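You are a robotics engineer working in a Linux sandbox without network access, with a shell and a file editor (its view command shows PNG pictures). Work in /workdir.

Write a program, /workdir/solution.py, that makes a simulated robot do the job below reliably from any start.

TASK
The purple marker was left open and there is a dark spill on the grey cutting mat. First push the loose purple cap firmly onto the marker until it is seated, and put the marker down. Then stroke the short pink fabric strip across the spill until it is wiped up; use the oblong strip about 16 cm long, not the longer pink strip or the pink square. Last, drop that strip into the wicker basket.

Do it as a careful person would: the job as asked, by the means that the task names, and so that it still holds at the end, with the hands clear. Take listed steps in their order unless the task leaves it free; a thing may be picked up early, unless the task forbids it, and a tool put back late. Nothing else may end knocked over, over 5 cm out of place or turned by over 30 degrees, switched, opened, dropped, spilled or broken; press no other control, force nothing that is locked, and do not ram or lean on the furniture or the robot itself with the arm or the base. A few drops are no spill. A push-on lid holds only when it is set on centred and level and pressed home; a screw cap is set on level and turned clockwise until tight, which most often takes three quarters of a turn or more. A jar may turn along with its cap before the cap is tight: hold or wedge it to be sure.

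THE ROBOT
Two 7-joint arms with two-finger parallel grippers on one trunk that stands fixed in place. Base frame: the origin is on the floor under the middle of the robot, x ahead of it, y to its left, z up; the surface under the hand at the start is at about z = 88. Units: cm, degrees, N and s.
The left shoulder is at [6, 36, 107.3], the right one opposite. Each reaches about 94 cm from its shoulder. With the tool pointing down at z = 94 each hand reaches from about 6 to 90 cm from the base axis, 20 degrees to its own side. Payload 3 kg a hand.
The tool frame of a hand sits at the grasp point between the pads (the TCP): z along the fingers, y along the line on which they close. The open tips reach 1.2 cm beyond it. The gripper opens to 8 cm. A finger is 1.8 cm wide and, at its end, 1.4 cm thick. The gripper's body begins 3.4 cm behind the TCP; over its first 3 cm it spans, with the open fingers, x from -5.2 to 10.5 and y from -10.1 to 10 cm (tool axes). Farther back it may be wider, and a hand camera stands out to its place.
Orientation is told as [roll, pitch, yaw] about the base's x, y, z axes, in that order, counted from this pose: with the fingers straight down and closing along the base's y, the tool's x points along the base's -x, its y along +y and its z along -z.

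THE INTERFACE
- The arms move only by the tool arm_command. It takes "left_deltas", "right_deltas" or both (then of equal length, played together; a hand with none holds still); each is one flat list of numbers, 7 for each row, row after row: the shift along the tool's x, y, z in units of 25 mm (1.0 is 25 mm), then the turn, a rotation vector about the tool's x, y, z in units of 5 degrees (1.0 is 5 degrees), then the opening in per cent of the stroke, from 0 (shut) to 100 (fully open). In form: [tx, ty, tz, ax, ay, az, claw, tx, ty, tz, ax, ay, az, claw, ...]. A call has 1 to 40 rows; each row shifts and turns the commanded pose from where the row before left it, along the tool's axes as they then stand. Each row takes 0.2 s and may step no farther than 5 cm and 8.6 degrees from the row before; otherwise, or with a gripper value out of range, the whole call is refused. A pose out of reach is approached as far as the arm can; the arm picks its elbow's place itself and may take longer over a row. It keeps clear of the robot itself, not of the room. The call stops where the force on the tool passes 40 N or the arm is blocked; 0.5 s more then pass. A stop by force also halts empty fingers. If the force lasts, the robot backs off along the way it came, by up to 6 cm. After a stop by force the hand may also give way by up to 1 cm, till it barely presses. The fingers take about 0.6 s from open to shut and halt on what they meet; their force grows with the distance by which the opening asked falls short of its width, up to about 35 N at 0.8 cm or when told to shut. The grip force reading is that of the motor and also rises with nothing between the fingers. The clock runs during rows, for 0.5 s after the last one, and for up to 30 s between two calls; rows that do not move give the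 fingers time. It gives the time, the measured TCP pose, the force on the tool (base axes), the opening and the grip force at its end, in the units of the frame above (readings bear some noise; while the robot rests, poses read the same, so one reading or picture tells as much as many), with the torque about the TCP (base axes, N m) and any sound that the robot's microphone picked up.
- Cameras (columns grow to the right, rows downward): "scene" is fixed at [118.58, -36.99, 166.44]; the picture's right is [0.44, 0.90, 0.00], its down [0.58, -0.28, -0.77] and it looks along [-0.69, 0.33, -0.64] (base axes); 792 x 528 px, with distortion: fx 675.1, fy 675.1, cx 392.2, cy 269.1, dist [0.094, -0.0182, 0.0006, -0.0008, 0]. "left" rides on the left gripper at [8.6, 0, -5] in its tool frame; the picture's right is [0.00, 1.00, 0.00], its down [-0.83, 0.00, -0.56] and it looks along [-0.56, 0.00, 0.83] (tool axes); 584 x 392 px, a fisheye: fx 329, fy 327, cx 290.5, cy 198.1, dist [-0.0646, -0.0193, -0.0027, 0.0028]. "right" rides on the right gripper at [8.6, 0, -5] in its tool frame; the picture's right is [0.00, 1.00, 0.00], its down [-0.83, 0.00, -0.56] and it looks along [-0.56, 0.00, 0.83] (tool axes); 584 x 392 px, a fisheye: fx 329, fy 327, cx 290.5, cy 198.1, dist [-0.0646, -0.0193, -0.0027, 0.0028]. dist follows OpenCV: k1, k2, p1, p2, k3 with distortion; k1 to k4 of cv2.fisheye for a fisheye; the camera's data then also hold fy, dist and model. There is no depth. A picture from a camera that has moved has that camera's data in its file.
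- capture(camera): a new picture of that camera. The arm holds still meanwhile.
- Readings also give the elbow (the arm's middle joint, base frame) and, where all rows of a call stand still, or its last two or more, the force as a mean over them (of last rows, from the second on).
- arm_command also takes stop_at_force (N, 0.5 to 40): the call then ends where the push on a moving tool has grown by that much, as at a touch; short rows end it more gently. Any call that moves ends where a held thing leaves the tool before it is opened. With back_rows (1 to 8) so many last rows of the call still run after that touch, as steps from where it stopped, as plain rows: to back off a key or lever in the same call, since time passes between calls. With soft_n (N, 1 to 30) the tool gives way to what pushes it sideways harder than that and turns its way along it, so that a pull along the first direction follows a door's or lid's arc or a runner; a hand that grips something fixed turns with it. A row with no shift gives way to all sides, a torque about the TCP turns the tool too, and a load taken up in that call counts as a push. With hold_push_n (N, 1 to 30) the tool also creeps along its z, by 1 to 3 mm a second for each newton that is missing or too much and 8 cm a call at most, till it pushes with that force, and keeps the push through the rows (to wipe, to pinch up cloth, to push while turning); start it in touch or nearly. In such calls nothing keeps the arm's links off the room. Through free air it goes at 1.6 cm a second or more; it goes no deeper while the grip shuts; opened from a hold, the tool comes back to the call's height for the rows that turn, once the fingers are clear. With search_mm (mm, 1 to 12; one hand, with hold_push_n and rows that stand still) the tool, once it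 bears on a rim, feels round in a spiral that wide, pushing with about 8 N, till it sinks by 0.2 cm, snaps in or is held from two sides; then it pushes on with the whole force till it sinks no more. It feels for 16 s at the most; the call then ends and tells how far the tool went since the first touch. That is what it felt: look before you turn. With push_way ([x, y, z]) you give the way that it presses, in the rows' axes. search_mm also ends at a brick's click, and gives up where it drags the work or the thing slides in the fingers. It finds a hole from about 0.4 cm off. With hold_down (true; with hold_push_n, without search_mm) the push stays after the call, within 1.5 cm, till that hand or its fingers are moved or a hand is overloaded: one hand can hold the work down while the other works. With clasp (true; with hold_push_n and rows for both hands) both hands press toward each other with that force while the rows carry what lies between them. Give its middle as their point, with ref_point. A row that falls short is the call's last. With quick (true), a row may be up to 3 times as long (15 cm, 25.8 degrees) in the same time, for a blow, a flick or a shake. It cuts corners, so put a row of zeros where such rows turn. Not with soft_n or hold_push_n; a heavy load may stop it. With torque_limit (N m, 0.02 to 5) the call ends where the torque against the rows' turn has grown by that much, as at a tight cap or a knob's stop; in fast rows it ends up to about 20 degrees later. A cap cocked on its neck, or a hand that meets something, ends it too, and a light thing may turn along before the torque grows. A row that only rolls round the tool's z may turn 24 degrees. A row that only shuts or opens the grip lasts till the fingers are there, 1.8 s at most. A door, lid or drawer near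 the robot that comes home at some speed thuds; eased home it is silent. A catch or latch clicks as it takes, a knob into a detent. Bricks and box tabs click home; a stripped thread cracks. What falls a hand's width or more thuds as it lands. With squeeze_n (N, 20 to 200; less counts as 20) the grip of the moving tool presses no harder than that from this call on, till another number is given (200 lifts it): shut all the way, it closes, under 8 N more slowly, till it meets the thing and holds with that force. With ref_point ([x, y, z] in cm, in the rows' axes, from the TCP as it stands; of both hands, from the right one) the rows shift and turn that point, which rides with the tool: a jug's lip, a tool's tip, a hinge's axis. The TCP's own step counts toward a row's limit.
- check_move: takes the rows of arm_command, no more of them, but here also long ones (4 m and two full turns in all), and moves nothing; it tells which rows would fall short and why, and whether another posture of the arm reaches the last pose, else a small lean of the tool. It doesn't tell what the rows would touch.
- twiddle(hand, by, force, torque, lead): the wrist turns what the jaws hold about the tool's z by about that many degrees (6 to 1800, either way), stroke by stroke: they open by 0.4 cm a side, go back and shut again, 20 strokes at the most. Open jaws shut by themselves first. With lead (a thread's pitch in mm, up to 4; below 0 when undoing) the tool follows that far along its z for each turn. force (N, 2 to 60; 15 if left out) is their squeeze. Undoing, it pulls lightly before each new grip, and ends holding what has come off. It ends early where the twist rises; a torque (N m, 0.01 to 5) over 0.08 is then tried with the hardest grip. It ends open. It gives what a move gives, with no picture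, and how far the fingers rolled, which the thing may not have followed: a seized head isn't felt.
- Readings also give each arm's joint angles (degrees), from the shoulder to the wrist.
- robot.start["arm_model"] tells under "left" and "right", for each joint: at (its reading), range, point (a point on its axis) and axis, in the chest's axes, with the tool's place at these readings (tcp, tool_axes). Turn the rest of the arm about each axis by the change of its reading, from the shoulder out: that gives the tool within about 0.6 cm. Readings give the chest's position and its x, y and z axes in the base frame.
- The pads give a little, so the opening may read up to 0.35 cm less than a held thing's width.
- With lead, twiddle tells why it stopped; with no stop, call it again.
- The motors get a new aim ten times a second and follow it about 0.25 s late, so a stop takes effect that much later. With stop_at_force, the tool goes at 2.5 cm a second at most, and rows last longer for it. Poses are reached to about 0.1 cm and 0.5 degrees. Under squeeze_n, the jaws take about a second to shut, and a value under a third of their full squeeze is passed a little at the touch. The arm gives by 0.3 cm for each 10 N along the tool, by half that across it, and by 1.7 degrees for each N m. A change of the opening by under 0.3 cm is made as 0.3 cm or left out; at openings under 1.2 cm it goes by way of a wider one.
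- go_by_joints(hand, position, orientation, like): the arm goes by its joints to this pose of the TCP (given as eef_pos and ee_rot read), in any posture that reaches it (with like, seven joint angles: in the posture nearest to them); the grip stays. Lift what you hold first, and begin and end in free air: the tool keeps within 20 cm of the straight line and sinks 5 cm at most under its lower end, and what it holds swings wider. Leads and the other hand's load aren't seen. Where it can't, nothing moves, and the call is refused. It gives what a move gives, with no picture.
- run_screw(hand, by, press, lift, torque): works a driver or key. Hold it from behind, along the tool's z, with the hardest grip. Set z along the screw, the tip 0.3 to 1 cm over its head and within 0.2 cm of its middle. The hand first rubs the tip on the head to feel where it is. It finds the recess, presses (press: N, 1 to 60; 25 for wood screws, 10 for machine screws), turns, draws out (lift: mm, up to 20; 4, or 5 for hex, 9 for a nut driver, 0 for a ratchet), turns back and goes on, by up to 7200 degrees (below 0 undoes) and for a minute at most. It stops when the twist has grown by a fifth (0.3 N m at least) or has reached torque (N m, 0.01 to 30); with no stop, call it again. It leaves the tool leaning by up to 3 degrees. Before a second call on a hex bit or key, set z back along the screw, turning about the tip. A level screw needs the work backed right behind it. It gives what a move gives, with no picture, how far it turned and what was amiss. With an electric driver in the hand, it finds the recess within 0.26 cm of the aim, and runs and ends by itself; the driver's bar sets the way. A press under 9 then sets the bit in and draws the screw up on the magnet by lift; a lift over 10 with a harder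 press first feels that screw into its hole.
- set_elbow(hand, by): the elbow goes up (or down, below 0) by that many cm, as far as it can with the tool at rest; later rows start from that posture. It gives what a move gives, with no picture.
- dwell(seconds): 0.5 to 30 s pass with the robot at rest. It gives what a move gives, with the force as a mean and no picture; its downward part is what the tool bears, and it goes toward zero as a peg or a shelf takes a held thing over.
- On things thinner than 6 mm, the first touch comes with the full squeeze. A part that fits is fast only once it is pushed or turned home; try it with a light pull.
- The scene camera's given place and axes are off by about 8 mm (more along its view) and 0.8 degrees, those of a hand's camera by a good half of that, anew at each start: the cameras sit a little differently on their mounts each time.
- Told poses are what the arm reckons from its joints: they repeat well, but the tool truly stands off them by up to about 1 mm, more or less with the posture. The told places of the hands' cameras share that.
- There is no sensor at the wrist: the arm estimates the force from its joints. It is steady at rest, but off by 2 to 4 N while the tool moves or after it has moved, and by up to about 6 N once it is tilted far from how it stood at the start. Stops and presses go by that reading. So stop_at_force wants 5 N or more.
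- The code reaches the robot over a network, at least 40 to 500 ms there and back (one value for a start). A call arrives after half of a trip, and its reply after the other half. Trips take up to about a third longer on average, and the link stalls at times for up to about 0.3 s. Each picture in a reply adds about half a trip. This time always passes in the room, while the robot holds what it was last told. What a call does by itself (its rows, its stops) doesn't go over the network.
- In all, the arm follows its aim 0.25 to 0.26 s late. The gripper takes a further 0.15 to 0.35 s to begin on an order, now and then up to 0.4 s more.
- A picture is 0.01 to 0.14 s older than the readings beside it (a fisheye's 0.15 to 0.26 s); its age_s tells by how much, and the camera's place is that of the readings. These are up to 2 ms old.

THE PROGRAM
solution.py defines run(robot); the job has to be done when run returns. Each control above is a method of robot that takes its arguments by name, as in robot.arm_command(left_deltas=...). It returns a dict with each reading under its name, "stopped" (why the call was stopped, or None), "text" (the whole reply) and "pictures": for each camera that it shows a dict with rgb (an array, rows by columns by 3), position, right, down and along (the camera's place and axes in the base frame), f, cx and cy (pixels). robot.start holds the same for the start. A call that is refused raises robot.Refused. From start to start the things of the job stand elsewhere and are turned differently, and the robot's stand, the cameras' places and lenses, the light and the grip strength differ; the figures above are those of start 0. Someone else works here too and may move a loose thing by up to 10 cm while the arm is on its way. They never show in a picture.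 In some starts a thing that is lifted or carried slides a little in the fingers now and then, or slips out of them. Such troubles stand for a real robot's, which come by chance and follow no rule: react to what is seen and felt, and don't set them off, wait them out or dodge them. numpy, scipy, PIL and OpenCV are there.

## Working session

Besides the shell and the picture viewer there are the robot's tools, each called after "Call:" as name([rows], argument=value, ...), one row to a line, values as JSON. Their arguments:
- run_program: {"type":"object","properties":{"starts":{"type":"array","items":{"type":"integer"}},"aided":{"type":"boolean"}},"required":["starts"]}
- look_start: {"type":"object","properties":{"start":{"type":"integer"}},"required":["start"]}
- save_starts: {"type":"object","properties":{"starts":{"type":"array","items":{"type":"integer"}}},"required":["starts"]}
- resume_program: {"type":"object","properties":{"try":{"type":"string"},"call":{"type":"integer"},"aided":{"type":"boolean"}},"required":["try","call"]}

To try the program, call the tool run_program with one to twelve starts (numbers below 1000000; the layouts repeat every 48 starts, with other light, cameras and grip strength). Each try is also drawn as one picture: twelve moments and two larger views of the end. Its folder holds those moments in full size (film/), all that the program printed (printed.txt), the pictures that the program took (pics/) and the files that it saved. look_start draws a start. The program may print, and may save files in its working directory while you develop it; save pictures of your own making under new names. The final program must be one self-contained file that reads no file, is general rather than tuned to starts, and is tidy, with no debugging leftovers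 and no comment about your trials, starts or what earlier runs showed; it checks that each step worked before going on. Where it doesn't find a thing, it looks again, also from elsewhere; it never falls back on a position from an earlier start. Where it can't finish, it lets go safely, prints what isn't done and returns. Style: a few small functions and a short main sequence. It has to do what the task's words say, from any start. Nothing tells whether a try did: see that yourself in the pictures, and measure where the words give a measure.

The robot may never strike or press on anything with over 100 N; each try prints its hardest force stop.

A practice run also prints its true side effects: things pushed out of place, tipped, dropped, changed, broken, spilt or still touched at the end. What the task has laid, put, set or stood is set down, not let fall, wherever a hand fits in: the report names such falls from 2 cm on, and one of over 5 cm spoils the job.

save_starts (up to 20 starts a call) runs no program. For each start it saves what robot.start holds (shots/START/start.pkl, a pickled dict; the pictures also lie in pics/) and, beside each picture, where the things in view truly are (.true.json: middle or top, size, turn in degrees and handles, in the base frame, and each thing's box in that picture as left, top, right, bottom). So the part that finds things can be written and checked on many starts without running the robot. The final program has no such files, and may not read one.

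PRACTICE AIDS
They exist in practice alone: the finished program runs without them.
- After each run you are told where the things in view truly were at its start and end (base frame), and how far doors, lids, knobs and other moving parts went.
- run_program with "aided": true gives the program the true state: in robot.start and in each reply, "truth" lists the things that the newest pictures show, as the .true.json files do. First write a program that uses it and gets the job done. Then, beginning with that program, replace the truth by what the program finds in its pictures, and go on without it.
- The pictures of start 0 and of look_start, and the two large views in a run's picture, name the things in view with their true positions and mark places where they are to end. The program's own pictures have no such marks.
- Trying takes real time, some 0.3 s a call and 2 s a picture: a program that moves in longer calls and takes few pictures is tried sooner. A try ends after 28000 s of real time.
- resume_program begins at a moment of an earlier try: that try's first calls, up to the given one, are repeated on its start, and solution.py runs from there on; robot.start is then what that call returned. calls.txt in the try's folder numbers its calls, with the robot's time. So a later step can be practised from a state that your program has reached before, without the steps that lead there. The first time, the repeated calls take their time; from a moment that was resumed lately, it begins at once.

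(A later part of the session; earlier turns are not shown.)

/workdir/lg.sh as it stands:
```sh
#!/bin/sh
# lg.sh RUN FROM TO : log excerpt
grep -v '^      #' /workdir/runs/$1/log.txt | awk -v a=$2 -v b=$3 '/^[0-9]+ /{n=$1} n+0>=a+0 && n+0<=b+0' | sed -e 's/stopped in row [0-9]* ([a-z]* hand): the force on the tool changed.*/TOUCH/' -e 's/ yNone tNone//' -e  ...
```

Call:
run_program(starts=[1,2,3,4,5,6,20,29], aided=true)

```text
start 1: the program ran to its end; ended at 179 s after 75 calls; force stops 0; side effects: none; picture: runs/010_start1/film.png
truly, at the start (base frame, cm): purple fabric marker middle [41.7, 8.2, 88.5], turned -91.0 degrees; short pink fabric strip middle [78.9, 10.5, 88.3], its own corners [[76.5, 18.7, 88.3], [74.9, 2.8, 88.3], [81.2, 2.2, 88.3], [82.8, 18.2, 88.3]], 100% lying open; wicker basket middle [48.7, -43.8, 93.5], turned -128.0 degrees; thread tension dial middle [71.6, -34.8, 112.3], turned to 90.0 degrees (shut 0.0, open 180.0); thread take-up lever middle [72.7, -38.5, 114.1], slid to 0.0 (shut -0.1, open 4.0); start and stop key middle [72.2, -34.2, 105.5], slid to -0.0 (shut 0.0, open 0.3); backstitch key middle [72.2, -36.6, 105.5], slid to -0.0 (shut 0.0, open 0.3); needle bar middle [76.3, -35.9, 102.9], slid to 0.0 (shut 0.0, open 3.0); presser bar middle [78.0, -35.9, 102.3], slid to 0.8 (shut 0.0, open 0.8); blue star square middle [55.9, -16.0, 88.0], its own corners [[49.8, -10.7, 88.0], [50.6, -22.0, 88.0], [62.0, -21.4, 88.0], [61.2, -10.0, 88.0]], 100% lying open; bobbin cover middle [69.7, -35.7, 95.5], slid to 0.0 (shut 0.0, open 3.4); bobbin middle [68.3, -21.7, 88.6], turned -91.0 degrees; bobbin middle [71.7, -35.8, 94.7], turned -91.0 degrees; pink flower square middle [55.2, -30.0, 88.0],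 its own corners [[50.3, -23.5, 88.0], [48.7, -34.8, 88.0], [60.0, -36.5, 88.0], [61.6, -25.3, 88.0]], 100% lying open; presser foot middle [77.5, -35.9, 97.3], slid to -0.0 (shut 0.0, open 0.4); sewing speed slider middle [71.3, -51.2, 112.6], slid to 0.0 (shut 0.0, open 4.4)
truly, at the end (base frame, cm): purple fabric marker middle [40.7, 7.4, 88.6], turned -94.0 degrees; short pink fabric strip middle [47.6, -40.6, 89.2], its own corners [[44.9, -34.0, 90.5], [46.1, -43.3, 88.8], [49.2, -48.0, 88.9], [50.6, -33.5, 88.9]], 82% lying open; wicker basket middle [48.7, -43.8, 93.5], turned -128.0 degrees; sewing speed slider middle [71.3, -51.2, 112.6], slid to 0.0 (shut 0.0, open 4.4); thread take-up lever middle [72.7, -38.5, 114.1], slid to 0.0 (shut -0.1, open 4.0); thread tension dial middle [71.6, -34.8, 112.3], turned to 90.0 degrees (shut 0.0, open 180.0); backstitch key middle [72.2, -36.6, 105.5], slid to -0.0 (shut 0.0, open 0.3); start and stop key middle [72.2, -34.2, 105.5], slid to -0.0 (shut 0.0, open 0.3); green dotted scrap middle [51.8, -39.9, 88.9], its own corners [[50.4, -35.8, 88.9], [48.5, -42.5, 88.8], [53.2, -44.0, 88.9], [55.2, -37.3, 88.9]], 100% lying open; red dotted scrap middle [46.3, -48.4, 88.8], its own corners [[49.0, -45.0, 88.8], [42.3, -47.0, 88.8], [43.6, -51.8, 88.8], [50.3, -49.9, 88.8]], 100% lying open; thread spool middle [79.4, -55.4, 119.8], turned -91.0 degrees; bobbin winder shaft middle [75.9, -62.8, 117.4], turned to 0.0 degrees (shut 0.0, open 360.0); stitch length dial middle [69.2, -63.1, 103.0], turned to 60.0 degrees (shut 0.0, open 180.0); bobbin cover middle [69.7, -35.7, 95.5], slid to 0.0 (shut 0.0, open 3.4); feed dog switch middle [68.0, -46.2, 92.8], slid to 0.0 (shut 0.0, open 2.0); bobbin winder lever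 middle [75.8, -65.7, 118.0], slid to 0.0 (shut 0.0, open 1.2)
truly, parts that move: thread tension dial turns from 0 (shut) to 180 (open) degrees: 90 at the start, 90 to 90 on the way, 90 at the end; thread take-up lever slides from -1 (shut) to 40 (open) mm: 0 at the start, 0 to 0 on the way, 0 at the end; start and stop key slides from 0 (shut) to 3 (open) mm: -0 at the start, -0 to -0 on the way, -0 at the end; backstitch key slides from 0 (shut) to 3 (open) mm: -0 at the start, -0 to -0 on the way, -0 at the end; needle bar slides from 0 (shut) to 30 (open) mm: 0 at the start, 0 to 0 on the way, 0 at the end; presser bar slides from 0 (shut) to 8 (open) mm: 8 at the start, 8 to 8 on the way, 8 at the end; bobbin cover slides from 0 (shut) to 34 (open) mm: 0 at the start, 0 to 0 on the way, 0 at the end; presser foot slides from 0 (shut) to 4 (open) mm: -0 at the start, -0 to -0 on the way, -0 at the end
[34 t68] front [3.827106   1.44877124] 7.640904217480193
[75 t178] Done.

start 2: the program ran to its end; ended at 172 s after 75 calls; force stops 0; side effects: none; picture: runs/010_start2/film.png
truly, at the start (base frame, cm): purple fabric marker middle [42.9, 10.0, 88.5], turned -83.0 degrees; short pink fabric strip middle [79.4, 17.3, 88.3], its own corners [[75.9, 25.1, 88.3], [76.6, 9.2, 88.3], [82.9, 9.5, 88.3], [82.3, 25.5, 88.3]], 100% lying open; wicker basket middle [43.0, -40.4, 93.5], turned -169.0 degrees; thread tension dial middle [78.5, -28.5, 112.3], turned to 90.0 degrees (shut 0.0, open 180.0); purple marker cap middle [37.3, 19.4, 89.8], turned -83.0 degrees; thread take-up lever middle [80.1, -32.0, 114.1], slid to 0.0 (shut -0.1, open 4.0); start and stop key middle [79.0, -27.8, 105.5], slid to -0.0 (shut 0.0, open 0.3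); backstitch key middle [79.3, -30.2, 105.5], slid to -0.0 (shut 0.0, open 0.3)
truly, at the end (base frame, cm): purple fabric marker middle [40.8, 9.7, 88.6], turned -83.0 degrees; short pink fabric strip middle [41.8, -41.8, 89.5], its own corners [[39.3, -37.1, 89.5], [37.3, -41.7, 88.9], [39.8, -44.5, 88.9], [43.2, -41.0, 88.8]], 49% lying open; wicker basket middle [43.0, -40.4, 93.5], turned -169.0 degrees; red dotted scrap middle [38.2, -42.4, 88.8], its own corners [[42.4, -41.5, 88.8], [36.0, -38.7, 88.8], [33.9, -43.3, 88.8], [40.4, -46.0, 88.8]], 100% lying open; green dotted scrap middle [47.9, -39.5, 88.8], its own corners [[49.3, -35.4, 88.8], [43.7, -39.5, 88.8], [46.6, -43.6, 88.8], [52.2, -39.4, 88.8]], 100% lying open; thread tension dial middle [78.5, -28.5, 112.3], turned to 90.0 degrees (shut 0.0, open 180.0); thread take-up lever middle [80.1, -32.0, 114.1], slid to 0.0 (shut -0.1, open 4.0); sewing speed slider middle [80.5, -44.8, 112.6], slid to 0.0 (shut 0.0, open 4.4); pink flower square middle [61.6, -26.1, 88.0], its own corners [[55.9, -20.3, 88.0], [55.9, -31.7, 88.0], [67.2, -31.8, 88.0], [67.3, -20.4, 88.0]], 100% lying open; blue and cream quilt unit middle [69.4, 61.1, 88.3], its own corners [[55.3, 65.0, 88.3], [56.7, 54.1, 88.3], [83.1, 57.3, 88.3], [81.7, 68.1, 88.3]], 100% lying open; clear quilting ruler middle [65.9, 67.4, 88.5], turned -83.0 degrees; bobbin cover middle [76.8, -29.7, 95.5], slid to 0.0 (shut 0.0, open 3.4); feed dog switch middle [76.5, -40.3, 92.8], slid to 0.0 (shut 0.0, open 2.0)
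truly, parts that move: thread tension dial turns from 0 (shut) to 180 (open) degrees: 90 at the start, 90 to 90 on the way, 90 at the end; thread take-up lever slides from -1 (shut) to 40 (open) mm: 0 at the start, 0 to 0 on the way, 0 at the end; start and stop key slides from 0 (shut) to 3 (open) mm: -0 at the start, -0 to -0 on the way, -0 at the end; backstitch key slides from 0 (shut) to 3 (open) mm: -0 at the start, -0 to -0 on the way, -0 at the end; sewing speed slider slides from 0 (shut) to 44 (open) mm: 0 at the start, 0 to 0 on the way, 0 at the end; bobbin cover slides from 0 (shut) to 34 (open) mm: 0 at the start, 0 to 0 on the way, 0 at the end; feed dog switch slides from 0 (shut) to 20 (open) mm: 0 at the start, 0 to 0 on the way, 0 at the end; sewing machine power switch turns from -10 (shut) to 10 (open) degrees: -10 at the start, -10 to -10 on the way, -10 at the end
[34 t66] front [3.78677154 1.43487239] 7.560632083140114
[75 t171] Done.

start 3: the program ran to its end; ended at 141 s after 75 calls; force stops 0; side effects: none; picture: runs/010_start3/film.png
truly, at the start (base frame, cm): purple fabric marker middle [40.7, 17.1, 88.5], turned -83.0 degrees; short pink fabric strip middle [77.2, 24.5, 88.3], its own corners [[73.7, 32.3, 88.3], [74.4, 16.3, 88.3], [80.7, 16.6, 88.3], [80.1, 32.7, 88.3]], 100% lying open; wicker basket middle [52.5, -33.1, 93.5], turned 173.0 degrees; thread tension dial middle [76.3, -21.3, 112.3], turned to 90.0 degrees (shut 0.0, open 180.0); thread take-up lever middle [77.9, -24.9, 114.1], slid to 0.0 (shut -0.1, open 4.0); start and stop key middle [76.8, -20.7, 105.5], slid to -0.0 (shut 0.0, open 0.3); backstitch key middle [77.1, -23.1, 105.5], slid to -0.0 (shut 0.0, open 0.3); purple marker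 cap middle [35.1, 26.5, 89.8], turned -83.0 degrees; needle bar middle [81.1, -21.8, 102.9], slid to 0.0 (shut 0.0, open 3.0); blue star square middle [58.2, -5.0, 88.0], its own corners [[51.4, -0.5, 88.0], [53.8, -11.6, 88.0], [64.9, -9.4, 88.0], [62.6, 1.7, 88.0]], 100% lying open; presser bar middle [82.8, -21.5, 102.3], slid to 0.8 (shut 0.0, open 0.8); bobbin cover middle [74.6, -22.6, 95.5], slid to 0.0 (shut 0.0, open 3.4); pink flower square middle [59.4, -18.9, 88.0], its own corners [[53.7, -13.2, 88.0], [53.7, -24.5, 88.0], [65.0, -24.7, 88.0], [65.1, -13.3, 88.0]], 100% lying open; bobbin middle [71.2, -8.9, 88.6], turned -83.0 degrees; bobbin middle [76.6, -22.3, 94.7], turned -83.0 degrees; sewing speed slider middle [78.3, -37.6, 112.6], slid to 0.0 (shut 0.0, open 4.4)
truly, at the end (base frame, cm): purple fabric marker middle [38.7, 16.6, 88.6], turned -84.0 degrees; short pink fabric strip middle [51.3, -34.9, 89.4], its own corners [[56.3, -32.3, 88.9], [50.0, -30.8, 88.8], [49.7, -34.4, 88.9], [56.0, -38.5, 88.8]], 52% lying open; wicker basket middle [52.5, -33.1, 93.5], turned 173.0 degrees; backstitch key middle [77.1, -23.1, 105.5], slid to -0.0 (shut 0.0, open 0.3); start and stop key middle [76.8, -20.7, 105.5], slid to -0.0 (shut 0.0, open 0.3); green dotted scrap middle [57.4, -33.7, 88.8], its own corners [[59.9, -30.1, 88.8], [53.3, -32.5, 88.8], [54.9, -37.2, 88.8], [61.5, -34.9, 88.8]], 100% lying open; red dotted scrap middle [47.4, -33.6, 88.8], its own corners [[51.7, -33.9, 88.8], [46.4, -29.4, 88.8], [43.1, -33.2, 88.8], [48.4, -37.7, 88.8]], 100% lying open; thread spool middle [86.9, -40.7, 119.8], turned -83.0 degrees; stitch length dial middle [77.9, -49.8, 103.0], turned to 60.0 degrees (shut 0.0, open 180.0); bobbin cover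 middle [74.6, -22.6, 95.5], slid to 0.0 (shut 0.0, open 3.4); feed dog switch middle [74.3, -33.2, 92.8], slid to 0.0 (shut 0.0, open 2.0); pink flower square middle [59.4, -18.9, 88.0], its own corners [[53.7, -13.2, 88.0], [53.7, -24.5, 88.0], [65.0, -24.7, 88.0], [65.1, -13.3, 88.0]], 100% lying open; bobbin middle [76.6, -22.3, 94.7], turned -83.0 degrees; sewing machine middle [84.0, -35.0, 105.7], turned -83.0 degrees; presser foot middle [82.3, -21.6, 97.3], slid to -0.0 (shut 0.0, open 0.4); blue and cream quilt unit middle [67.2, 68.3, 88.3], its own corners [[53.0, 72.1, 88.3], [54.5, 61.3, 88.3], [80.9, 64.5, 88.3], [79.5, 75.3, 88.3]], 100% lying open
truly, parts that move: thread tension dial turns from 0 (shut) to 180 (open) degrees: 90 at the start, 90 to 90 on the way, 90 at the end; thread take-up lever slides from -1 (shut) to 40 (open) mm: 0 at the start, 0 to 0 on the way, 0 at the end; start and stop key slides from 0 (shut) to 3 (open) mm: -0 at the start, -0 to -0 on the way, -0 at the end; backstitch key slides from 0 (shut) to 3 (open) mm: -0 at the start, -0 to -0 on the way, -0 at the end; needle bar slides from 0 (shut) to 30 (open) mm: 0 at the start, 0 to 0 on the way, 0 at the end; presser bar slides from 0 (shut) to 8 (open) mm: 8 at the start, 8 to 8 on the way, 8 at the end; bobbin cover slides from 0 (shut) to 34 (open) mm: 0 at the start, 0 to 0 on the way, 0 at the end; sewing speed slider slides from 0 (shut) to 44 (open) mm: 0 at the start, 0 to 0 on the way, 0 at the end
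[34 t53] front [3.79284644 1.40489244] 7.601593667356695
[75 t141] Done.

start 4: the program ran to its end; ended at 162 s after 75 calls; force stops 0; side effects: none; picture: runs/010_start4/film.png
truly, at the start (base frame, cm): purple fabric marker middle [39.6, 14.5, 88.5], turned -83.0 degrees; short pink fabric strip middle [76.1, 21.8, 88.3], its own corners [[72.6, 29.6, 88.3], [73.2, 13.6, 88.3], [79.5, 13.9, 88.3], [79.0, 30.0, 88.3]], 100% lying open; wicker basket middle [51.0, -22.9, 93.5], turned 9.0 degrees; thread tension dial middle [75.1, -24.0, 112.3], turned to 90.0 degrees (shut 0.0, open 180.0); thread take-up lever middle [76.7, -27.6, 114.1], slid to 0.0 (shut -0.1, open 4.0); start and stop key middle [75.6, -23.4, 105.5], slid to -0.0 (shut 0.0, open 0.3); blue star square middle [57.0, -7.6, 88.0], its own corners [[50.2, -3.1, 88.0], [52.6, -14.3, 88.0], [63.7, -12.1, 88.0], [61.4, -0.9, 88.0]], 100% lying open; backstitch key middle [75.9, -25.7, 105.5], slid to -0.0 (shut 0.0, open 0.3); red dotted scrap middle [55.9, -21.1, 88.9], its own corners [[51.6, -21.8, 88.9], [57.9, -24.8, 88.9], [60.1, -20.4, 88.9], [53.8, -17.3, 88.9]], 100% lying open; green dotted scrap middle [46.1, -23.6, 88.8], its own corners [[44.6, -27.7, 88.8], [50.4, -23.7, 88.9], [47.6, -19.5, 88.9], [41.8, -23.5, 88.8]], 100% lying open; pink flower square middle [58.2, -21.6, 88.0], its own corners [[52.5, -15.8, 88.0], [52.4, -27.2, 88.0], [63.8, -27.3, 88.0], [63.9, -16.0, 88.0]], 100% lying open; bobbin middle [70.0, -11.5, 88.6], turned -83.0 degrees; bobbin cover middle [73.4, -25.2, 95.5], slid to 0.0 (shut 0.0, open 3.4); presser bar middle [81.6, -24.2, 102.3], slid to 0.8 (shut 0.0, open 0.8); bobbin middle [75.3, -25.0, 94.7], turned -83.0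 degrees; bobbin middle [74.3, -12.2, 88.6], turned -83.0 degrees
truly, at the end (base frame, cm): purple fabric marker middle [37.5, 14.3, 88.6], turned -83.0 degrees; short pink fabric strip middle [51.8, -23.7, 89.6], its own corners [[47.5, -22.1, 88.9], [48.3, -27.1, 88.9], [48.6, -23.5, 88.9], [53.5, -21.3, 88.9]], 48% lying open; wicker basket middle [51.0, -22.9, 93.5], turned 9.0 degrees; thread tension dial middle [75.1, -24.0, 112.3], turned to 90.0 degrees (shut 0.0, open 180.0); start and stop key middle [75.6, -23.4, 105.5], slid to -0.0 (shut 0.0, open 0.3); backstitch key middle [75.9, -25.7, 105.5], slid to -0.0 (shut 0.0, open 0.3); red dotted scrap middle [55.9, -21.0, 88.9], its own corners [[51.6, -21.8, 88.9], [58.0, -24.7, 88.9], [60.1, -20.2, 88.9], [53.8, -17.3, 88.9]], 100% lying open; green dotted scrap middle [46.0, -23.6, 88.8], its own corners [[44.6, -27.8, 88.8], [50.3, -23.7, 88.9], [47.5, -19.6, 88.9], [41.8, -23.6, 88.8]], 100% lying open; pink flower square middle [58.2, -21.6, 88.0], its own corners [[52.5, -15.8, 88.0], [52.4, -27.2, 88.0], [63.8, -27.3, 88.0], [63.9, -16.0, 88.0]], 100% lying open; bobbin cover middle [73.4, -25.2, 95.5], slid to 0.0 (shut 0.0, open 3.4); bobbin middle [75.3, -25.0, 94.7], turned -83.0 degrees; blue star square middle [57.0, -7.6, 88.0], its own corners [[50.2, -3.1, 88.0], [52.6, -14.3, 88.0], [63.7, -12.1, 88.0], [61.4, -0.9, 88.0]], 100% lying open; presser foot middle [81.1, -24.3, 97.3], slid to -0.0 (shut 0.0, open 0.4); bobbin middle [70.0, -11.5, 88.6], turned -83.0 degrees; bobbin middle [74.3, -12.2, 88.6], turned -83.0 degrees; sewing machine middle [82.7, -37.7, 105.7], turned -83.0 degrees
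truly, parts that move: thread tension dial turns from 0 (shut) to 180 (open) degrees: 90 at the start, 90 to 90 on the way, 90 at the end; thread take-up lever slides from -1 (shut) to 40 (open) mm: 0 at the start, 0 to 0 on the way, 0 at the end; start and stop key slides from 0 (shut) to 3 (open) mm: -0 at the start, -0 to -0 on the way, -0 at the end; backstitch key slides from 0 (shut) to 3 (open) mm: -0 at the start, -0 to -0 on the way, -0 at the end; bobbin cover slides from 0 (shut) to 34 (open) mm: 0 at the start, 0 to 0 on the way, 0 at the end; presser bar slides from 0 (shut) to 8 (open) mm: 8 at the start, 8 to 8 on the way, 8 at the end; sewing speed slider slides from 0 (shut) to 44 (open) mm: 0 at the start, 0 to 0 on the way, 0 at the end; feed dog switch slides from 0 (shut) to 20 (open) mm: 0 at the start, 0 to 0 on the way, 0 at the end
[34 t64] front [3.93038011 1.43393922] 7.664044109696873
[75 t161] Done.

start 5: the program ran to its end; ended at 174 s after 90 calls; force stops 0; side effects: none; picture: runs/010_start5/film.png
truly, at the start (base frame, cm): purple fabric marker middle [38.8, 9.5, 88.5], turned -85.0 degrees; short pink fabric strip middle [75.5, 16.0, 88.3], its own corners [[72.2, 23.9, 88.3], [72.4, 7.9, 88.3], [78.7, 8.1, 88.3], [78.5, 24.1, 88.3]], 100% lying open; wicker basket middle [43.1, -17.6, 93.5], turned -125.0 degrees; thread tension dial middle [73.4, -29.8, 112.3], turned to 90.0 degrees (shut 0.0, open 180.0); thread take-up lever middle [74.9, -33.3, 114.1], slid to 0.0 (shut -0.1, open 4.0); start and stop key middle [73.9, -29.1, 105.5], slid to -0.0 (shut 0.0, open 0.3); backstitch key middle [74.2, -31.5, 105.5], slid to -0.0 (shut 0.0, open 0.3); blue star square middle [55.7, -12.9, 88.0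], its own corners [[49.0, -8.3, 88.0], [51.1, -19.5, 88.0], [62.3, -17.6, 88.0], [60.2, -6.4, 88.0]], 100% lying open; presser bar middle [79.9, -30.1, 102.3], slid to 0.8 (shut 0.0, open 0.8); green dotted scrap middle [46.0, -13.6, 88.9], its own corners [[44.1, -9.7, 88.9], [43.0, -16.6, 88.9], [47.9, -17.5, 88.9], [49.0, -10.6, 88.9]], 100% lying open; bobbin cover middle [71.7, -30.9, 95.5], slid to 0.0 (shut 0.0, open 3.4); bobbin middle [68.6, -17.2, 88.6], turned -84.0 degrees; bobbin middle [73.6, -30.8, 94.7], turned -84.0 degrees; pink flower square middle [56.5, -26.9, 88.0], its own corners [[51.0, -21.0, 88.0], [50.7, -32.4, 88.0], [62.0, -32.8, 88.0], [62.4, -21.4, 88.0]], 100% lying open; bobbin middle [72.9, -18.0, 88.6], turned -84.0 degrees; presser foot middle [79.4, -30.2, 97.3], slid to -0.0 (shut 0.0, open 0.4)
truly, at the end (base frame, cm): purple fabric marker middle [34.7, 7.8, 88.6], turned 98.0 degrees; short pink fabric strip middle [43.3, -19.4, 89.2], its own corners [[39.8, -16.1, 90.5], [41.2, -18.4, 88.8], [47.2, -18.6, 88.9], [45.0, -16.5, 88.9]], 43% lying open; wicker basket middle [43.1, -17.6, 93.5], turned -125.0 degrees; green dotted scrap middle [46.1, -13.1, 88.9], its own corners [[44.5, -9.1, 88.9], [42.9, -15.9, 88.9], [47.8, -17.1, 88.9], [49.3, -10.3, 88.9]], 100% lying open; red dotted scrap middle [41.1, -22.5, 88.8], its own corners [[43.5, -18.8, 88.9], [37.0, -21.4, 88.8], [38.7, -26.1, 88.8], [45.2, -23.5, 88.9]], 100% lying open; thread tension dial middle [73.4, -29.8, 112.3], turned to 90.0 degrees (shut 0.0, open 180.0); blue star square middle [55.7, -12.9, 88.0], its own corners [[49.0, -8.3, 88.0], [51.1, -19.5, 88.0], [62.3, -17.6, 88.0], [60.2, -6.4, 88.0]], 100% lying open; start and stop key middle [73.9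, -29.1, 105.5], slid to -0.0 (shut 0.0, open 0.3); pink flower square middle [56.5, -26.9, 88.0], its own corners [[51.0, -21.0, 88.0], [50.7, -32.4, 88.0], [62.0, -32.8, 88.0], [62.4, -21.4, 88.0]], 100% lying open; backstitch key middle [74.2, -31.5, 105.5], slid to -0.0 (shut 0.0, open 0.3); blue and cream quilt unit middle [66.5, 60.0, 88.3], its own corners [[52.5, 64.2, 88.3], [53.7, 53.3, 88.3], [80.1, 55.9, 88.3], [79.0, 66.7, 88.3]], 100% lying open; bobbin cover middle [71.7, -30.9, 95.5], slid to 0.0 (shut 0.0, open 3.4); clear quilting ruler middle [63.2, 66.4, 88.5], turned -85.0 degrees; bobbin middle [68.6, -17.2, 88.6], turned -84.0 degrees; needle bar middle [78.2, -30.4, 102.9], slid to 0.0 (shut 0.0, open 3.0); purple marker cap middle [40.3, 8.4, 88.6], turned -90.0 degrees
truly, parts that move: thread tension dial turns from 0 (shut) to 180 (open) degrees: 90 at the start, 90 to 90 on the way, 90 at the end; thread take-up lever slides from -1 (shut) to 40 (open) mm: 0 at the start, 0 to 0 on the way, 0 at the end; start and stop key slides from 0 (shut) to 3 (open) mm: -0 at the start, -0 to -0 on the way, -0 at the end; backstitch key slides from 0 (shut) to 3 (open) mm: -0 at the start, -0 to -0 on the way, -0 at the end; presser bar slides from 0 (shut) to 8 (open) mm: 8 at the start, 8 to 8 on the way, 8 at the end; bobbin cover slides from 0 (shut) to 34 (open) mm: 0 at the start, 0 to 0 on the way, 0 at the end; presser foot slides from 0 (shut) to 4 (open) mm: -0 at the start, -0 to -0 on the way, -0 at the end; bobbin winder shaft turns from 0 (shut) to 360 (open) degrees: 0 at the start, 0 to 0 on the way, 0 at the end
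[19 t30] Trying to cap the marker and put it down: the fingers did not close on it.
[49 t81] front [3.83588934 1.4377948 ] 7.699677842763791
[90 t173] Done.

start 6: the program ran to its end; ended at 191 s after 83 calls; force stops 0; side effects: none; picture: runs/010_start6/film.png
truly, at the start (base frame, cm): purple fabric marker middle [43.0, 13.3, 88.5], turned -84.0 degrees; short pink fabric strip middle [79.6, 20.0, 88.3], its own corners [[76.3, 27.8, 88.3], [76.6, 11.9, 88.3], [82.9, 12.0, 88.3], [82.7, 28.1, 88.3]], 100% lying open; wicker basket middle [43.3, -28.2, 93.5], turned 177.0 degrees; purple marker cap middle [37.6, 22.8, 89.8], turned -84.0 degrees; thread tension dial middle [77.8, -25.8, 112.3], turned to 90.0 degrees (shut 0.0, open 180.0); thread take-up lever middle [79.3, -29.4, 114.1], slid to 0.0 (shut -0.1, open 4.0); blue star square middle [60.0, -9.1, 88.0], its own corners [[53.3, -4.5, 88.0], [55.4, -15.7, 88.0], [66.6, -13.7, 88.0], [64.5, -2.5, 88.0]], 100% lying open; start and stop key middle [78.3, -25.2, 105.5], slid to -0.0 (shut 0.0, open 0.3); backstitch key middle [78.5, -27.6, 105.5], slid to -0.0 (shut 0.0, open 0.3); green dotted scrap middle [48.3, -28.6, 88.9], its own corners [[50.6, -25.0, 88.9], [44.1, -27.6, 88.8], [45.9, -32.2, 88.9], [52.4, -29.6, 88.9]], 100% lying open; pink flower square middle [60.9, -23.1, 88.0], its own corners [[55.3, -17.2, 88.0], [55.1, -28.6, 88.0], [66.4, -28.9, 88.0], [66.7, -17.6, 88.0]], 100% lying open; red dotted scrap middle [38.2, -29.0, 88.8], its own corners [[42.5, -29.2, 88.8], [37.0, -24.9, 88.8], [33.8, -28.7, 88.8], [39.3, -33.1, 88.8]], 100% lying open; bobbin middle [72.9, -13.3, 88.6], turned -84.0 degrees; bobbin cover middle [76.0, -27.0, 95.5], slid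 to 0.0 (shut 0.0, open 3.4); needle bar middle [82.6, -26.4, 102.9], slid to 0.0 (shut 0.0, open 3.0)
truly, at the end (base frame, cm): purple fabric marker middle [40.9, 13.6, 88.6], turned -85.0 degrees; short pink fabric strip middle [43.5, -31.2, 89.5], its own corners [[49.5, -31.1, 88.9], [45.5, -29.5, 88.9], [42.6, -30.4, 88.8], [46.1, -36.4, 88.9]], 49% lying open; wicker basket middle [43.3, -28.2, 93.5], turned 177.0 degrees; green dotted scrap middle [48.2, -28.6, 88.9], its own corners [[50.5, -24.9, 88.9], [44.0, -27.6, 89.0], [45.8, -32.2, 88.8], [52.3, -29.6, 88.9]], 100% lying open; red dotted scrap middle [38.1, -28.9, 88.8], its own corners [[42.5, -29.2, 88.8], [36.9, -24.8, 88.8], [33.8, -28.7, 88.8], [39.3, -33.0, 88.8]], 100% lying open; thread tension dial middle [77.8, -25.8, 112.3], turned to 90.0 degrees (shut 0.0, open 180.0); pink flower square middle [60.9, -23.1, 88.0], its own corners [[55.3, -17.2, 88.0], [55.1, -28.6, 88.0], [66.4, -28.9, 88.0], [66.7, -17.6, 88.0]], 100% lying open; sewing speed slider middle [79.4, -42.1, 112.6], slid to 0.0 (shut 0.0, open 4.4); bobbin cover middle [76.0, -27.0, 95.5], slid to 0.0 (shut 0.0, open 3.4); blue star square middle [60.0, -9.1, 88.0], its own corners [[53.3, -4.5, 88.0], [55.4, -15.7, 88.0], [66.6, -13.7, 88.0], [64.5, -2.5, 88.0]], 100% lying open; bobbin middle [78.0, -26.8, 94.7], turned -84.0 degrees; blue and cream quilt unit middle [70.5, 63.9, 88.3], its own corners [[56.4, 68.1, 88.3], [57.7, 57.2, 88.3], [84.1, 59.9, 88.3], [82.9, 70.7, 88.3]], 100% lying open; feed dog switch middle [75.6, -37.6, 92.8], slid to 0.0 (shut 0.0, open 2.0); clear quilting ruler middle [67.1, 70.3, 88.5], turned -84.0 degrees
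truly, parts that move: thread tension dial turns from 0 (shut) to 180 (open) degrees: 90 at the start, 90 to 90 on the way, 90 at the end; thread take-up lever slides from -1 (shut) to 40 (open) mm: 0 at the start, 0 to 0 on the way, 0 at the end; start and stop key slides from 0 (shut) to 3 (open) mm: -0 at the start, -0 to -0 on the way, -0 at the end; backstitch key slides from 0 (shut) to 3 (open) mm: -0 at the start, -0 to -0 on the way, -0 at the end; bobbin cover slides from 0 (shut) to 34 (open) mm: 0 at the start, 0 to 0 on the way, 0 at the end; needle bar slides from 0 (shut) to 30 (open) mm: 0 at the start, 0 to 0 on the way, 0 at the end; sewing speed slider slides from 0 (shut) to 44 (open) mm: 0 at the start, 0 to 0 on the way, 0 at the end; feed dog switch slides from 0 (shut) to 20 (open) mm: 0 at the start, 0 to 0 on the way, 0 at the end
[27 t65] Trying to cap the marker and put it down: the cap did not snap on.
[42 t93] front [3.92156029 1.40107894] 7.637707767793093
[83 t191] Done.

start 20: the program ran to its end; ended at 52 s after 49 calls; force stops 0; side effects: marker/cap tipped; picture: runs/010_start20/film.png
truly, at the start (base frame, cm): purple fabric marker middle [41.5, -12.4, 88.5], turned -94.0 degrees; short pink fabric strip middle [78.8, -12.3, 88.3], its own corners [[76.9, -4.0, 88.3], [74.4, -19.7, 88.3], [80.6, -20.7, 88.3], [83.2, -4.8, 88.3]], 100% lying open; wicker basket middle [34.4, -64.0, 93.5], turned 80.0 degrees; thread tension dial middle [68.9, -57.1, 112.3], turned to 90.0 degrees (shut 0.0, open 180.0); thread take-up lever middle [69.8, -60.8, 114.1], slid to 0.0 (shut -0.1, open 4.0); start and stop key middle [69.6, -56.5, 105.5], slid to -0.0 (shut 0.0, open 0.3); backstitch key middle [69.4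, -58.9, 105.5], slid to -0.0 (shut 0.0, open 0.3); blue star square middle [54.4, -37.5, 88.0], its own corners [[48.6, -31.8, 88.0], [48.7, -43.2, 88.0], [60.1, -43.1, 88.0], [60.0, -31.8, 88.0]], 100% lying open; pink flower square middle [52.8, -51.4, 88.0], its own corners [[48.4, -44.6, 88.0], [46.1, -55.8, 88.0], [57.3, -58.1, 88.0], [59.5, -47.0, 88.0]], 100% lying open; bobbin cover middle [67.0, -57.9, 95.5], slid to 0.0 (shut 0.0, open 3.4); red dotted scrap middle [34.2, -58.8, 88.8], its own corners [[33.5, -63.1, 88.8], [38.4, -58.1, 88.8], [34.9, -54.6, 88.8], [30.0, -59.6, 88.8]], 100% lying open; sewing speed slider middle [67.7, -73.4, 112.6], slid to 0.0 (shut 0.0, open 4.4); presser bar middle [75.3, -58.5, 102.3], slid to 0.8 (shut 0.0, open 0.8); bobbin middle [69.0, -58.1, 94.7], turned -94.0 degrees; bobbin middle [66.4, -43.8, 88.6], turned -94.0 degrees; purple marker cap middle [37.9, -2.1, 89.8], turned -94.0 degrees
truly, at the end (base frame, cm): purple fabric marker middle [41.5, -12.4, 88.5], turned -94.0 degrees; short pink fabric strip middle [78.8, -12.3, 88.3], its own corners [[76.9, -4.0, 88.3], [74.4, -19.7, 88.3], [80.6, -20.7, 88.3], [83.2, -4.8, 88.3]], 100% lying open; wicker basket middle [34.4, -64.0, 93.5], turned 80.0 degrees; purple marker cap middle [40.1, -3.3, 88.6], turned 82.0 degrees; thread tension dial middle [68.9, -57.1, 112.3], turned to 90.0 degrees (shut 0.0, open 180.0); start and stop key middle [69.6, -56.5, 105.5], slid to -0.0 (shut 0.0, open 0.3); blue star square middle [54.4, -37.5, 88.0], its own corners [[48.6, -31.8, 88.0], [48.7, -43.2, 88.0], [60.1, -43.1, 88.0], [60.0, -31.8, 88.0]], 100% lying open; pink flower square middle [52.8, -51.4, 88.0], its own corners [[48.4, -44.6, 88.0], [46.1, -55.8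, 88.0], [57.3, -58.1, 88.0], [59.5, -47.0, 88.0]], 100% lying open; bobbin cover middle [67.0, -57.9, 95.5], slid to 0.0 (shut 0.0, open 3.4); red dotted scrap middle [34.2, -58.8, 88.8], its own corners [[33.5, -63.1, 88.8], [38.4, -58.1, 88.8], [34.9, -54.6, 88.8], [30.0, -59.6, 88.8]], 100% lying open; sewing speed slider middle [67.7, -73.4, 112.6], slid to 0.0 (shut 0.0, open 4.4); presser bar middle [75.3, -58.5, 102.3], slid to 0.8 (shut 0.0, open 0.8); bobbin middle [69.0, -58.1, 94.7], turned -94.0 degrees; bobbin middle [66.4, -43.8, 88.6], turned -94.0 degrees; presser foot middle [74.8, -58.5, 97.3], slid to -0.0 (shut 0.0, open 0.4)
truly, parts that move: thread tension dial turns from 0 (shut) to 180 (open) degrees: 90 at the start, 90 to 90 on the way, 90 at the end; thread take-up lever slides from -1 (shut) to 40 (open) mm: 0 at the start, 0 to 0 on the way, 0 at the end; start and stop key slides from 0 (shut) to 3 (open) mm: -0 at the start, -0 to -0 on the way, -0 at the end; backstitch key slides from 0 (shut) to 3 (open) mm: -0 at the start, -0 to -0 on the way, -0 at the end; bobbin cover slides from 0 (shut) to 34 (open) mm: 0 at the start, 0 to 0 on the way, 0 at the end; sewing speed slider slides from 0 (shut) to 44 (open) mm: 0 at the start, 0 to 0 on the way, 0 at the end; presser bar slides from 0 (shut) to 8 (open) mm: 8 at the start, 8 to 8 on the way, 8 at the end; presser foot slides from 0 (shut) to 4 (open) mm: -0 at the start, -0 to -0 on the way, -0 at the end
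[9 t11] Trying to cap the marker and put it down: the left hand lost what it held.
[17 t19] Trying to cap the marker and put it down: the fingers did not close on it.
[25 t27] Trying to cap the marker and put it down: the fingers did not close on it.
[33 t35] Trying to cap the marker and put it down: the fingers did not close on it.
[41 t43] Trying to cap the marker and put it down: the fingers did not close on it.
[49 t52] Trying to cap the marker and put it down: the fingers did not close on it.
[49 t52] Not done: cap the marker and put it down; wipe up the spill; drop the strip into the basket

start 29: the program ran to its end; ended at 156 s after 86 calls; force stops 1, the hardest at 40 N; side effects: none; picture: runs/010_start29/film.png
truly, at the start (base frame, cm): purple fabric marker middle [38.2, 16.6, 88.5], turned -90.0 degrees; short pink fabric strip middle [75.3, 19.4, 88.3], its own corners [[72.8, 27.6, 88.3], [71.5, 11.7, 88.3], [77.8, 11.2, 88.3], [79.2, 27.2, 88.3]], 100% lying open; wicker basket middle [35.8, -14.4, 93.5], turned -50.0 degrees; thread tension dial middle [68.8, -25.9, 112.3], turned to 90.0 degrees (shut 0.0, open 180.0); thread take-up lever middle [69.9, -29.6, 114.1], slid to 0.0 (shut -0.1, open 4.0); start and stop key middle [69.4, -25.3, 105.5], slid to -0.0 (shut 0.0, open 0.3); backstitch key middle [69.4, -27.7, 105.5], slid to -0.0 (shut 0.0, open 0.3); blue star square middle [52.8, -7.5, 88.0], its own corners [[46.6, -2.2, 88.0], [47.6, -13.5, 88.0], [59.0, -12.7, 88.0], [58.0, -1.3, 88.0]], 100% lying open; needle bar middle [73.5, -27.0, 102.9], slid to 0.0 (shut 0.0, open 3.0); bobbin cover middle [67.0, -26.9, 95.5], slid to 0.0 (shut 0.0, open 3.4); pink flower square middle [52.3, -21.5, 88.0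], its own corners [[47.3, -15.0, 88.0], [45.9, -26.3, 88.0], [57.2, -27.9, 88.0], [58.6, -16.6, 88.0]], 100% lying open; presser bar middle [75.2, -26.9, 102.3], slid to 0.8 (shut 0.0, open 0.8); red dotted scrap middle [39.8, -17.6, 88.9], its own corners [[37.0, -14.3, 88.8], [37.6, -21.3, 88.9], [42.6, -21.0, 88.9], [42.0, -14.0, 88.9]], 100% lying open; bobbin middle [65.3, -12.9, 88.6], turned -90.0 degrees; bobbin middle [68.9, -26.9, 94.7], turned -90.0 degrees; purple marker cap middle [33.8, 26.6, 89.8], turned -90.0 degrees
truly, at the end (base frame, cm): purple fabric marker middle [36.3, 16.4, 88.6], turned -90.0 degrees; short pink fabric strip middle [35.9, -15.2, 89.5], its own corners [[39.5, -15.9, 89.0], [38.3, -11.9, 89.1], [33.7, -13.8, 88.9], [39.2, -17.4, 88.9]], 39% lying open; wicker basket middle [35.8, -14.4, 93.5], turned -50.0 degrees; red dotted scrap middle [39.9, -17.7, 88.9], its own corners [[37.0, -14.4, 88.8], [37.8, -21.4, 88.9], [42.7, -21.0, 88.9], [42.0, -14.0, 88.9]], 100% lying open; green dotted scrap middle [32.6, -10.5, 88.8], its own corners [[28.3, -11.3, 88.8], [34.7, -14.3, 88.8], [36.9, -9.8, 88.8], [30.5, -6.8, 88.8]], 100% lying open; thread tension dial middle [68.8, -25.9, 112.3], turned to 90.0 degrees (shut 0.0, open 180.0); pink flower square middle [52.3, -21.5, 88.0], its own corners [[47.3, -15.0, 88.0], [45.9, -26.3, 88.0], [57.2, -27.9, 88.0], [58.6, -16.6, 88.0]], 100% lying open; blue star square middle [52.8, -7.5, 88.0], its own corners [[46.6, -2.2, 88.0], [47.6, -13.5, 88.0], [59.0, -12.7, 88.0], [58.0, -1.3, 88.0]], 100% lying open; bobbin cover middle [67.0, -26.9, 95.5], slid to 0.0 (shut 0.0, open 3.4); needle bar middle [73.5, -27.0, 102.9], slid to 0.0 (shut 0.0, open 3.0); bobbin middle [65.3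, -12.9, 88.6], turned -90.0 degrees; blue and cream quilt unit middle [70.7, 64.1, 88.3], its own corners [[57.1, 69.7, 88.3], [57.3, 58.7, 88.3], [83.8, 58.7, 88.3], [83.8, 69.6, 88.3]], 100% lying open; bobbin middle [68.9, -26.9, 94.7], turned -90.0 degrees; clear quilting ruler middle [68.0, 70.7, 88.5], turned -90.0 degrees
truly, parts that move: thread tension dial turns from 0 (shut) to 180 (open) degrees: 90 at the start, 90 to 90 on the way, 90 at the end; thread take-up lever slides from -1 (shut) to 40 (open) mm: 0 at the start, 0 to 0 on the way, 0 at the end; start and stop key slides from 0 (shut) to 3 (open) mm: -0 at the start, -0 to -0 on the way, -0 at the end; backstitch key slides from 0 (shut) to 3 (open) mm: -0 at the start, -0 to -0 on the way, -0 at the end; needle bar slides from 0 (shut) to 30 (open) mm: 0 at the start, 0 to 0 on the way, 0 at the end; bobbin cover slides from 0 (shut) to 34 (open) mm: 0 at the start, 0 to 0 on the way, 0 at the end; presser bar slides from 0 (shut) to 8 (open) mm: 8 at the start, 8 to 8 on the way, 8 at the end; presser foot slides from 0 (shut) to 4 (open) mm: -0 at the start, -0 to -0 on the way, -0 at the end
[34 t54] front [3.89261675 1.42700243] 7.571522058771477
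[45 t71] Trying to wipe up the spill: the pinch caught no cloth.
[86 t155] Done.
```

```bash
cd /workdir && sed -i "s/-e 's\/close_marker>\/\/'/-e 's\/close_marker>\/\/' -e 's\/ | strip.* | bask[^|]*\/ \/' -e 's\/ q \\\\[[^]]*\\\\]\/\/'/" lg.sh && cat lg.sh | tail -1; echo S20; ./lg.sh 010_start20 6 14 260; echo S5; ./lg.sh 010_start5 14 27 230 | grep -v -E 'see_basket|travel'; echo S6; grep -A1 -E '^(2[4-7]|3[1-4]) t' runs/010_start6/log.txt | cut -c1-400 | sed 's/ q \[[^]]*\]//; s/close_marker>//'; ./lg.sh 010_start6 23 23; echo S29;  grep -v '^      #' runs/010_start29/log.txt | awk '/^[0-9]+ /{n=$1} n>=39 && n<=50' | cut -c1-330
```

```text
grep -v '^      #' /workdir/runs/$1/log.txt | awk -v a=$2 -v b=$3 '/^[0-9]+ /{n=$1} n+0>=a+0 && n+0<=b+0' | sed -e 's/stopped in row [0-9]* ([a-z]* hand): the force on the tool changed.*/TOUCH/' -e 's/ yNone tNone//' -e 's/close_marker>//' -e 's/ | strip.* | bask[^|]*/ /' -e 's/ q \[[^]]*\]//' | cut -c1-${4:-300}
S20
6 t7.7 L take_cap>pick rows 1 {'stop_at_force': 8} [37.73,-2.13,90.92] [0.1,0.2,0.0] F [0.5,0.4,1.6] gap 2.96 8.0 gf 0.0 
7 t9.1 L take_cap>pick>grip rows 1  [37.74,-2.13,90.92] [0.1,0.2,0.0] F [0.5,0.5,1.6] gap 1.2 8.0 gf 21.0 
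8 t10.1 L take_cap>pick>rise rows 2  [37.7,-2.11,96.58] [0.1,0.2,0.0] F [0.3,-1.0,0.9] gap 1.2 8.0 gf 0.0 
9 t10.9 L travel rows 15  [37.7,-2.11,98.47] [0.1,0.2,0.1] F [1.4,-0.3,-0.3] gap 0.0 8.0 gf 16.6 stopped in row 1 (left hand): the held thing left the tool; the commanded pose is now the measured one
!! Trying to cap the marker and put it down: the left hand lost what it held.
10 t12.4 L take_cap>approach>travel rows 2  [37.75,-2.13,103.01] [0.0,0.0,0.0] F [1.5,-0.2,-0.1] gap 3.0 8.0 gf 0.1 
11 capture left take_cap>approach
      TRUE mk [41.5,-12.4,88.5] y-94.0 t90 | cap [40.1,-3.3,88.6] y82.0 t90
      -> see_cap ([39.97,-3.26,88.6] [-0.99,0.15,0.0]) 0.0s
12 t13.7 L take_cap>approach>travel rows 2  [39.96,-3.29,96.49] [0.1,0.2,0.0] F [1.0,0.7,1.6] gap 3.0 8.0 gf 0.0 
13 capture left take_cap>approach
      TRUE mk [41.5,-12.4,88.5] y-94.0 t90 | cap [40.1,-3.3,88.6] y82.0 t90
      -> see_cap ([40.05,-3.32,88.6] [-0.99,0.16,0.0]) 0.0s
14 t15.0 L take_cap>pick rows 2  [40.09,-3.28,94.37] [0.0,0.1,0.0] F [2.1,-1.3,1.5] gap 3.0 8.0 gf 0.2 
S5
15 capture right take_marker>approach
      TRUE mk [38.8,9.5,88.5] y-85.0 t90 | cap [49.9,48.1,102.0] y-84.0 t0
      -> see_marker ([38.95,9.43,88.55] [1.0,0.07,0.0]) 0.0s
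16 t24.6 R take_marker>pick rows 7  [38.94,9.41,92.75] [-0.3,0.1,-26.3] F [0.5,-0.9,0.8] gap 1.2 5.0 gf 0.0 
17 t26.7 R take_marker>pick rows 1 {'stop_at_force': 8} [38.86,9.48,89.41] [0.1,0.1,-25.6] F [0.8,-1.0,2.0] gap 1.2 5.0 gf 0.0 
18 t28.2 R take_marker>pick>grip rows 1  [38.88,9.48,89.44] [0.2,0.1,-25.6] F [0.6,-1.0,1.9] gap 1.2 0.0 gf 24.5 
19 t29.6 R take_marker>pick>rise rows 3  [38.91,9.44,96.47] [0.2,0.1,-25.6] F [0.6,-0.9,-0.5] gap 1.2 0.0 gf 24.4 
!! Trying to cap the marker and put it down: the fingers did not close on it.
22 capture right take_marker>find_basket>look_down_on
      TRUE mk [34.5,18.2,88.5] y102.0 t90 | cap [50.1,48.0,102.0] y-84.0 t0
24 capture right take_marker>approach
      TRUE mk [34.5,18.2,88.5] y102.0 t90 | cap [50.1,48.0,102.0] y-84.0 t1
      -> see_marker None 0.0s
26 capture right take_marker>approach>search>look_down_on
      TRUE mk [34.5,18.2,88.5] y102.0 t90 | cap [50.1,48.0,102.0] y-84.0 t1
      -> see_marker ([34.3,18.05,88.55] [0.98,0.2,0.0]) 0.0s
S6
24 t41.9 L push_cap_on rows 3  [47.22,18.58,106.49] [-64.4,0.4,-21.3] F [-1.1,3.1,1.1] gap 1.19 0.9 gf 37.9 
      # [47.22, 18.58, 106.49] [-64.4, 0.4, -21.3] [43.94, 9.99, 103.0] [-0.2, -25.3, 69.7]
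25 t44.4 L push_cap_on rows 10 {'stop_at_force': 5} [46.56,16.68,105.4] [-64.4,0.4,-21.4] F [0.6,-0.4,-0.3] gap 1.19 0.9 gf 38.0 stopped in row 8 (left hand): the force on the tool changed by as much as was asked; the commanded pose now lies on the row's line, as far along as th
      # [46.56, 16.68, 105.4] [-64.4, 0.4, -21.4] [43.93, 9.86, 102.87] [-0.2, -25.3, 69.7]
26 t62.2 L push_cap_on rows 3 {'hold_push_n': 27, 'search_mm': 3} [46.17,15.81,104.78] [-64.1,-0.4,-21.6] F [2.5,7.7,6.5] gap 1.19 0.9 gf 38.2 the left tool went since the first touch: [-0.07, -0.04, -0.09]
      # [46.17, 15.81, 104.78] [-64.1, -0.4, -21.6] [43.83, 9.67, 102.62] [0.0, -24.7, 69.6]
27 t64.8 L push_cap_on rows 5  [50.67,27.75,111.09] [-64.6,1.2,-21.3] F [-3.4,0.3,0.5] gap 1.19 0.9 gf 37.7 
      # [50.67, 27.75, 111.09] [-64.6, 1.2, -21.3] [43.92, 9.89, 102.89] [-0.1, -25.2, 69.7]
--
32 t70.5 L push_cap_on rows 3  [47.31,18.68,106.45] [-64.3,0.8,-21.6] F [0.1,1.8,0.6] gap 1.19 0.9 gf 37.6 
      # [47.31, 18.68, 106.45] [-64.3, 0.8, -21.6] [44.0, 9.95, 102.99] [-0.1, -25.2, 69.7]
33 t73.4 L push_cap_on rows 10 {'stop_at_force': 5} [46.42,15.95,105.04] [-64.3,0.8,-22.1] F [-0.7,1.3,1.2] gap 1.19 0.9 gf 38.1 stopped in row 10 (left hand): the force on the tool changed by as much as was asked; the commanded pose now lies on the row's line, as far along as t
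      # [46.42, 15.95, 105.04] [-64.3, 0.8, -22.1] [44.0, 9.84, 102.89] [0.1, -24.9, 69.5]
34 t78.0 L push_cap_on rows 3 {'hold_push_n': 27, 'search_mm': 3} [46.28,15.08,104.36] [-63.8,0.6,-21.9] F [0.3,3.2,-0.1] gap 1.19 0.9 gf 38.0 the left tool went since the first touch: [-0.11, -0.69, -0.65]; heard: snap; stopped in row 3 (left hand): it sank and bears again, or is held from two sides; the commanded pose is now the measured one
      # [46.28, 15.08, 104.36] [-63.8, 0.6, -21.9] [43.87, 9.13, 102.24] [0.5, -24.2, 69.1]
23 capture left push_cap_on
      TRUE mk [44.1,10.3,102.2] y-10.0 t65 | cap [47.7,20.6,107.4] y-96.0 t64
      -> see_held_cap ([0.04,0.0,1.16] [-0.02,-0.0,1.0]) 0.0s
      -> see_held_marker ([44.0,10.1,101.99] [0.31,0.84,0.43]) 0.0s
S29
39 capture left wipe_spill>take_strip>approach
      TRUE mk [36.3,16.4,88.6] y-90.0 t89 | strip [75.3,19.4,88.3] yNone tNone | bask [35.8,-14.4,93.5] y-50.0 t0 | cap [42.0,16.4,88.6] y158.0 t89
      -> see_strip ([75.38,19.36,88.3] [0.08,1.0,0.0] [16.22,6.47] 101.57) 0.0s
40 t64.0 L wipe_spill>take_strip rows 3  [75.39,19.33,91.07] [0.0,-0.3,-4.5] F [-0.4,0.0,-0.1] gap 4.0 2.98 gf 0.1 q [2,40,14,86,-11,56,15] 
41 t66.1 L wipe_spill>take_strip rows 9 {'stop_at_force': 5} [75.4,19.34,89.61] [0.0,-0.3,-4.5] F [-0.2,0.0,0.4] gap 4.0 2.98 gf 0.0 q [2,41,14,86,-11,54,15] stopped in row 8 (left hand): the force on the tool changed by as much as was asked; the commanded pose now lies on the row's line, as far along as th
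42 capture left wipe_spill>take_strip
      TRUE mk [36.3,16.4,88.6] y-90.0 t89 | strip [75.3,19.4,88.3] yNone tNone | bask [35.8,-14.4,93.5] y-50.0 t0 | cap [42.0,16.4,88.6] y158.0 t89
      -> see_used_strip ([75.29,19.39,88.3] [0.08,1.0,0.0] [16.2,6.5] 85.36) 0.0s
43 t67.2 L wipe_spill>take_strip>grip rows 6 {'hold_push_n': 5} [75.44,19.32,89.65] [0.0,-0.3,-4.5] F [0.0,0.3,-0.3] gap 4.0 2.98 gf 0.0 q [2,41,14,86,-11,54,15] stops so far: 1, the hardest at 40 N; stopped in row 2 (left hand): the force on the tool passed its limit at 40 N (the readings are from after the stop); the commanded
44 t69.6 L wipe_spill>take_strip>grip rows 6 {'hold_push_n': 5} [75.49,19.31,89.63] [0.0,-0.4,-4.5] F [-1.4,0.4,5.5] gap 0.0 2.98 gf 35.1 q [3,41,14,86,-11,54,15] stops so far: 1, the hardest at 40 N
45 t71.3 L wipe_spill>take_strip>grip rows 1  [75.5,19.31,89.64] [0.0,-0.3,-4.5] F [0.2,0.7,-0.6] gap 3.99 2.98 gf 0.1 q [3,41,14,86,-11,54,15] stops so far: 1, the hardest at 40 N
!! Trying to wipe up the spill: the pinch caught no cloth.
46 t72.0 R wipe_spill>park>travel rows 1  [45.02,-50.03,120.95] [0.1,0.2,-0.2] F [-1.0,-0.6,-0.6] gap 4.0 2.98 gf 0.0 q [8,-28,-22,124,-10,83,-10] stops so far: 1, the hardest at 40 N
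47 t73.4 L wipe_spill>take_strip>approach>travel rows 4  [75.34,19.38,102.76] [0.0,-0.3,-4.5] F [-0.4,0.5,-1.8] gap 4.0 2.98 gf 0.0 q [2,32,15,80,-9,68,14] stops so far: 1, the hardest at 40 N
48 capture left wipe_spill>take_strip>approach
      TRUE mk [36.3,16.4,88.6] y-90.0 t89 | strip [75.4,19.4,88.3] yNone tNone | bask [35.8,-14.4,93.5] y-50.0 t0 | cap [42.0,16.4,88.6] y158.0 t89
      -> see_used_strip ([75.32,19.34,88.3] [0.07,1.0,0.0] [16.1,6.41] 99.2) 0.0s
49 t74.6 L wipe_spill>take_strip>approach>travel rows 2  [75.29,19.32,96.49] [0.0,-0.1,-4.5] F [-0.5,-0.5,-0.3] gap 4.0 2.98 gf 0.1 q [3,36,14,84,-9,62,14] stops so far: 1, the hardest at 40 N
50 capture left wipe_spill>take_strip>approach
      TRUE mk [36.3,16.4,88.6] y-90.0 t89 | strip [75.4,19.4,88.3] yNone tNone | bask [35.8,-14.4,93.5] y-50.0 t0 | cap [42.0,16.4,88.6] y158.0 t89
      -> see_used_strip ([75.55,19.32,88.3] [0.07,1.0,0.0] [16.47,6.6] 104.45) 0.0s
```

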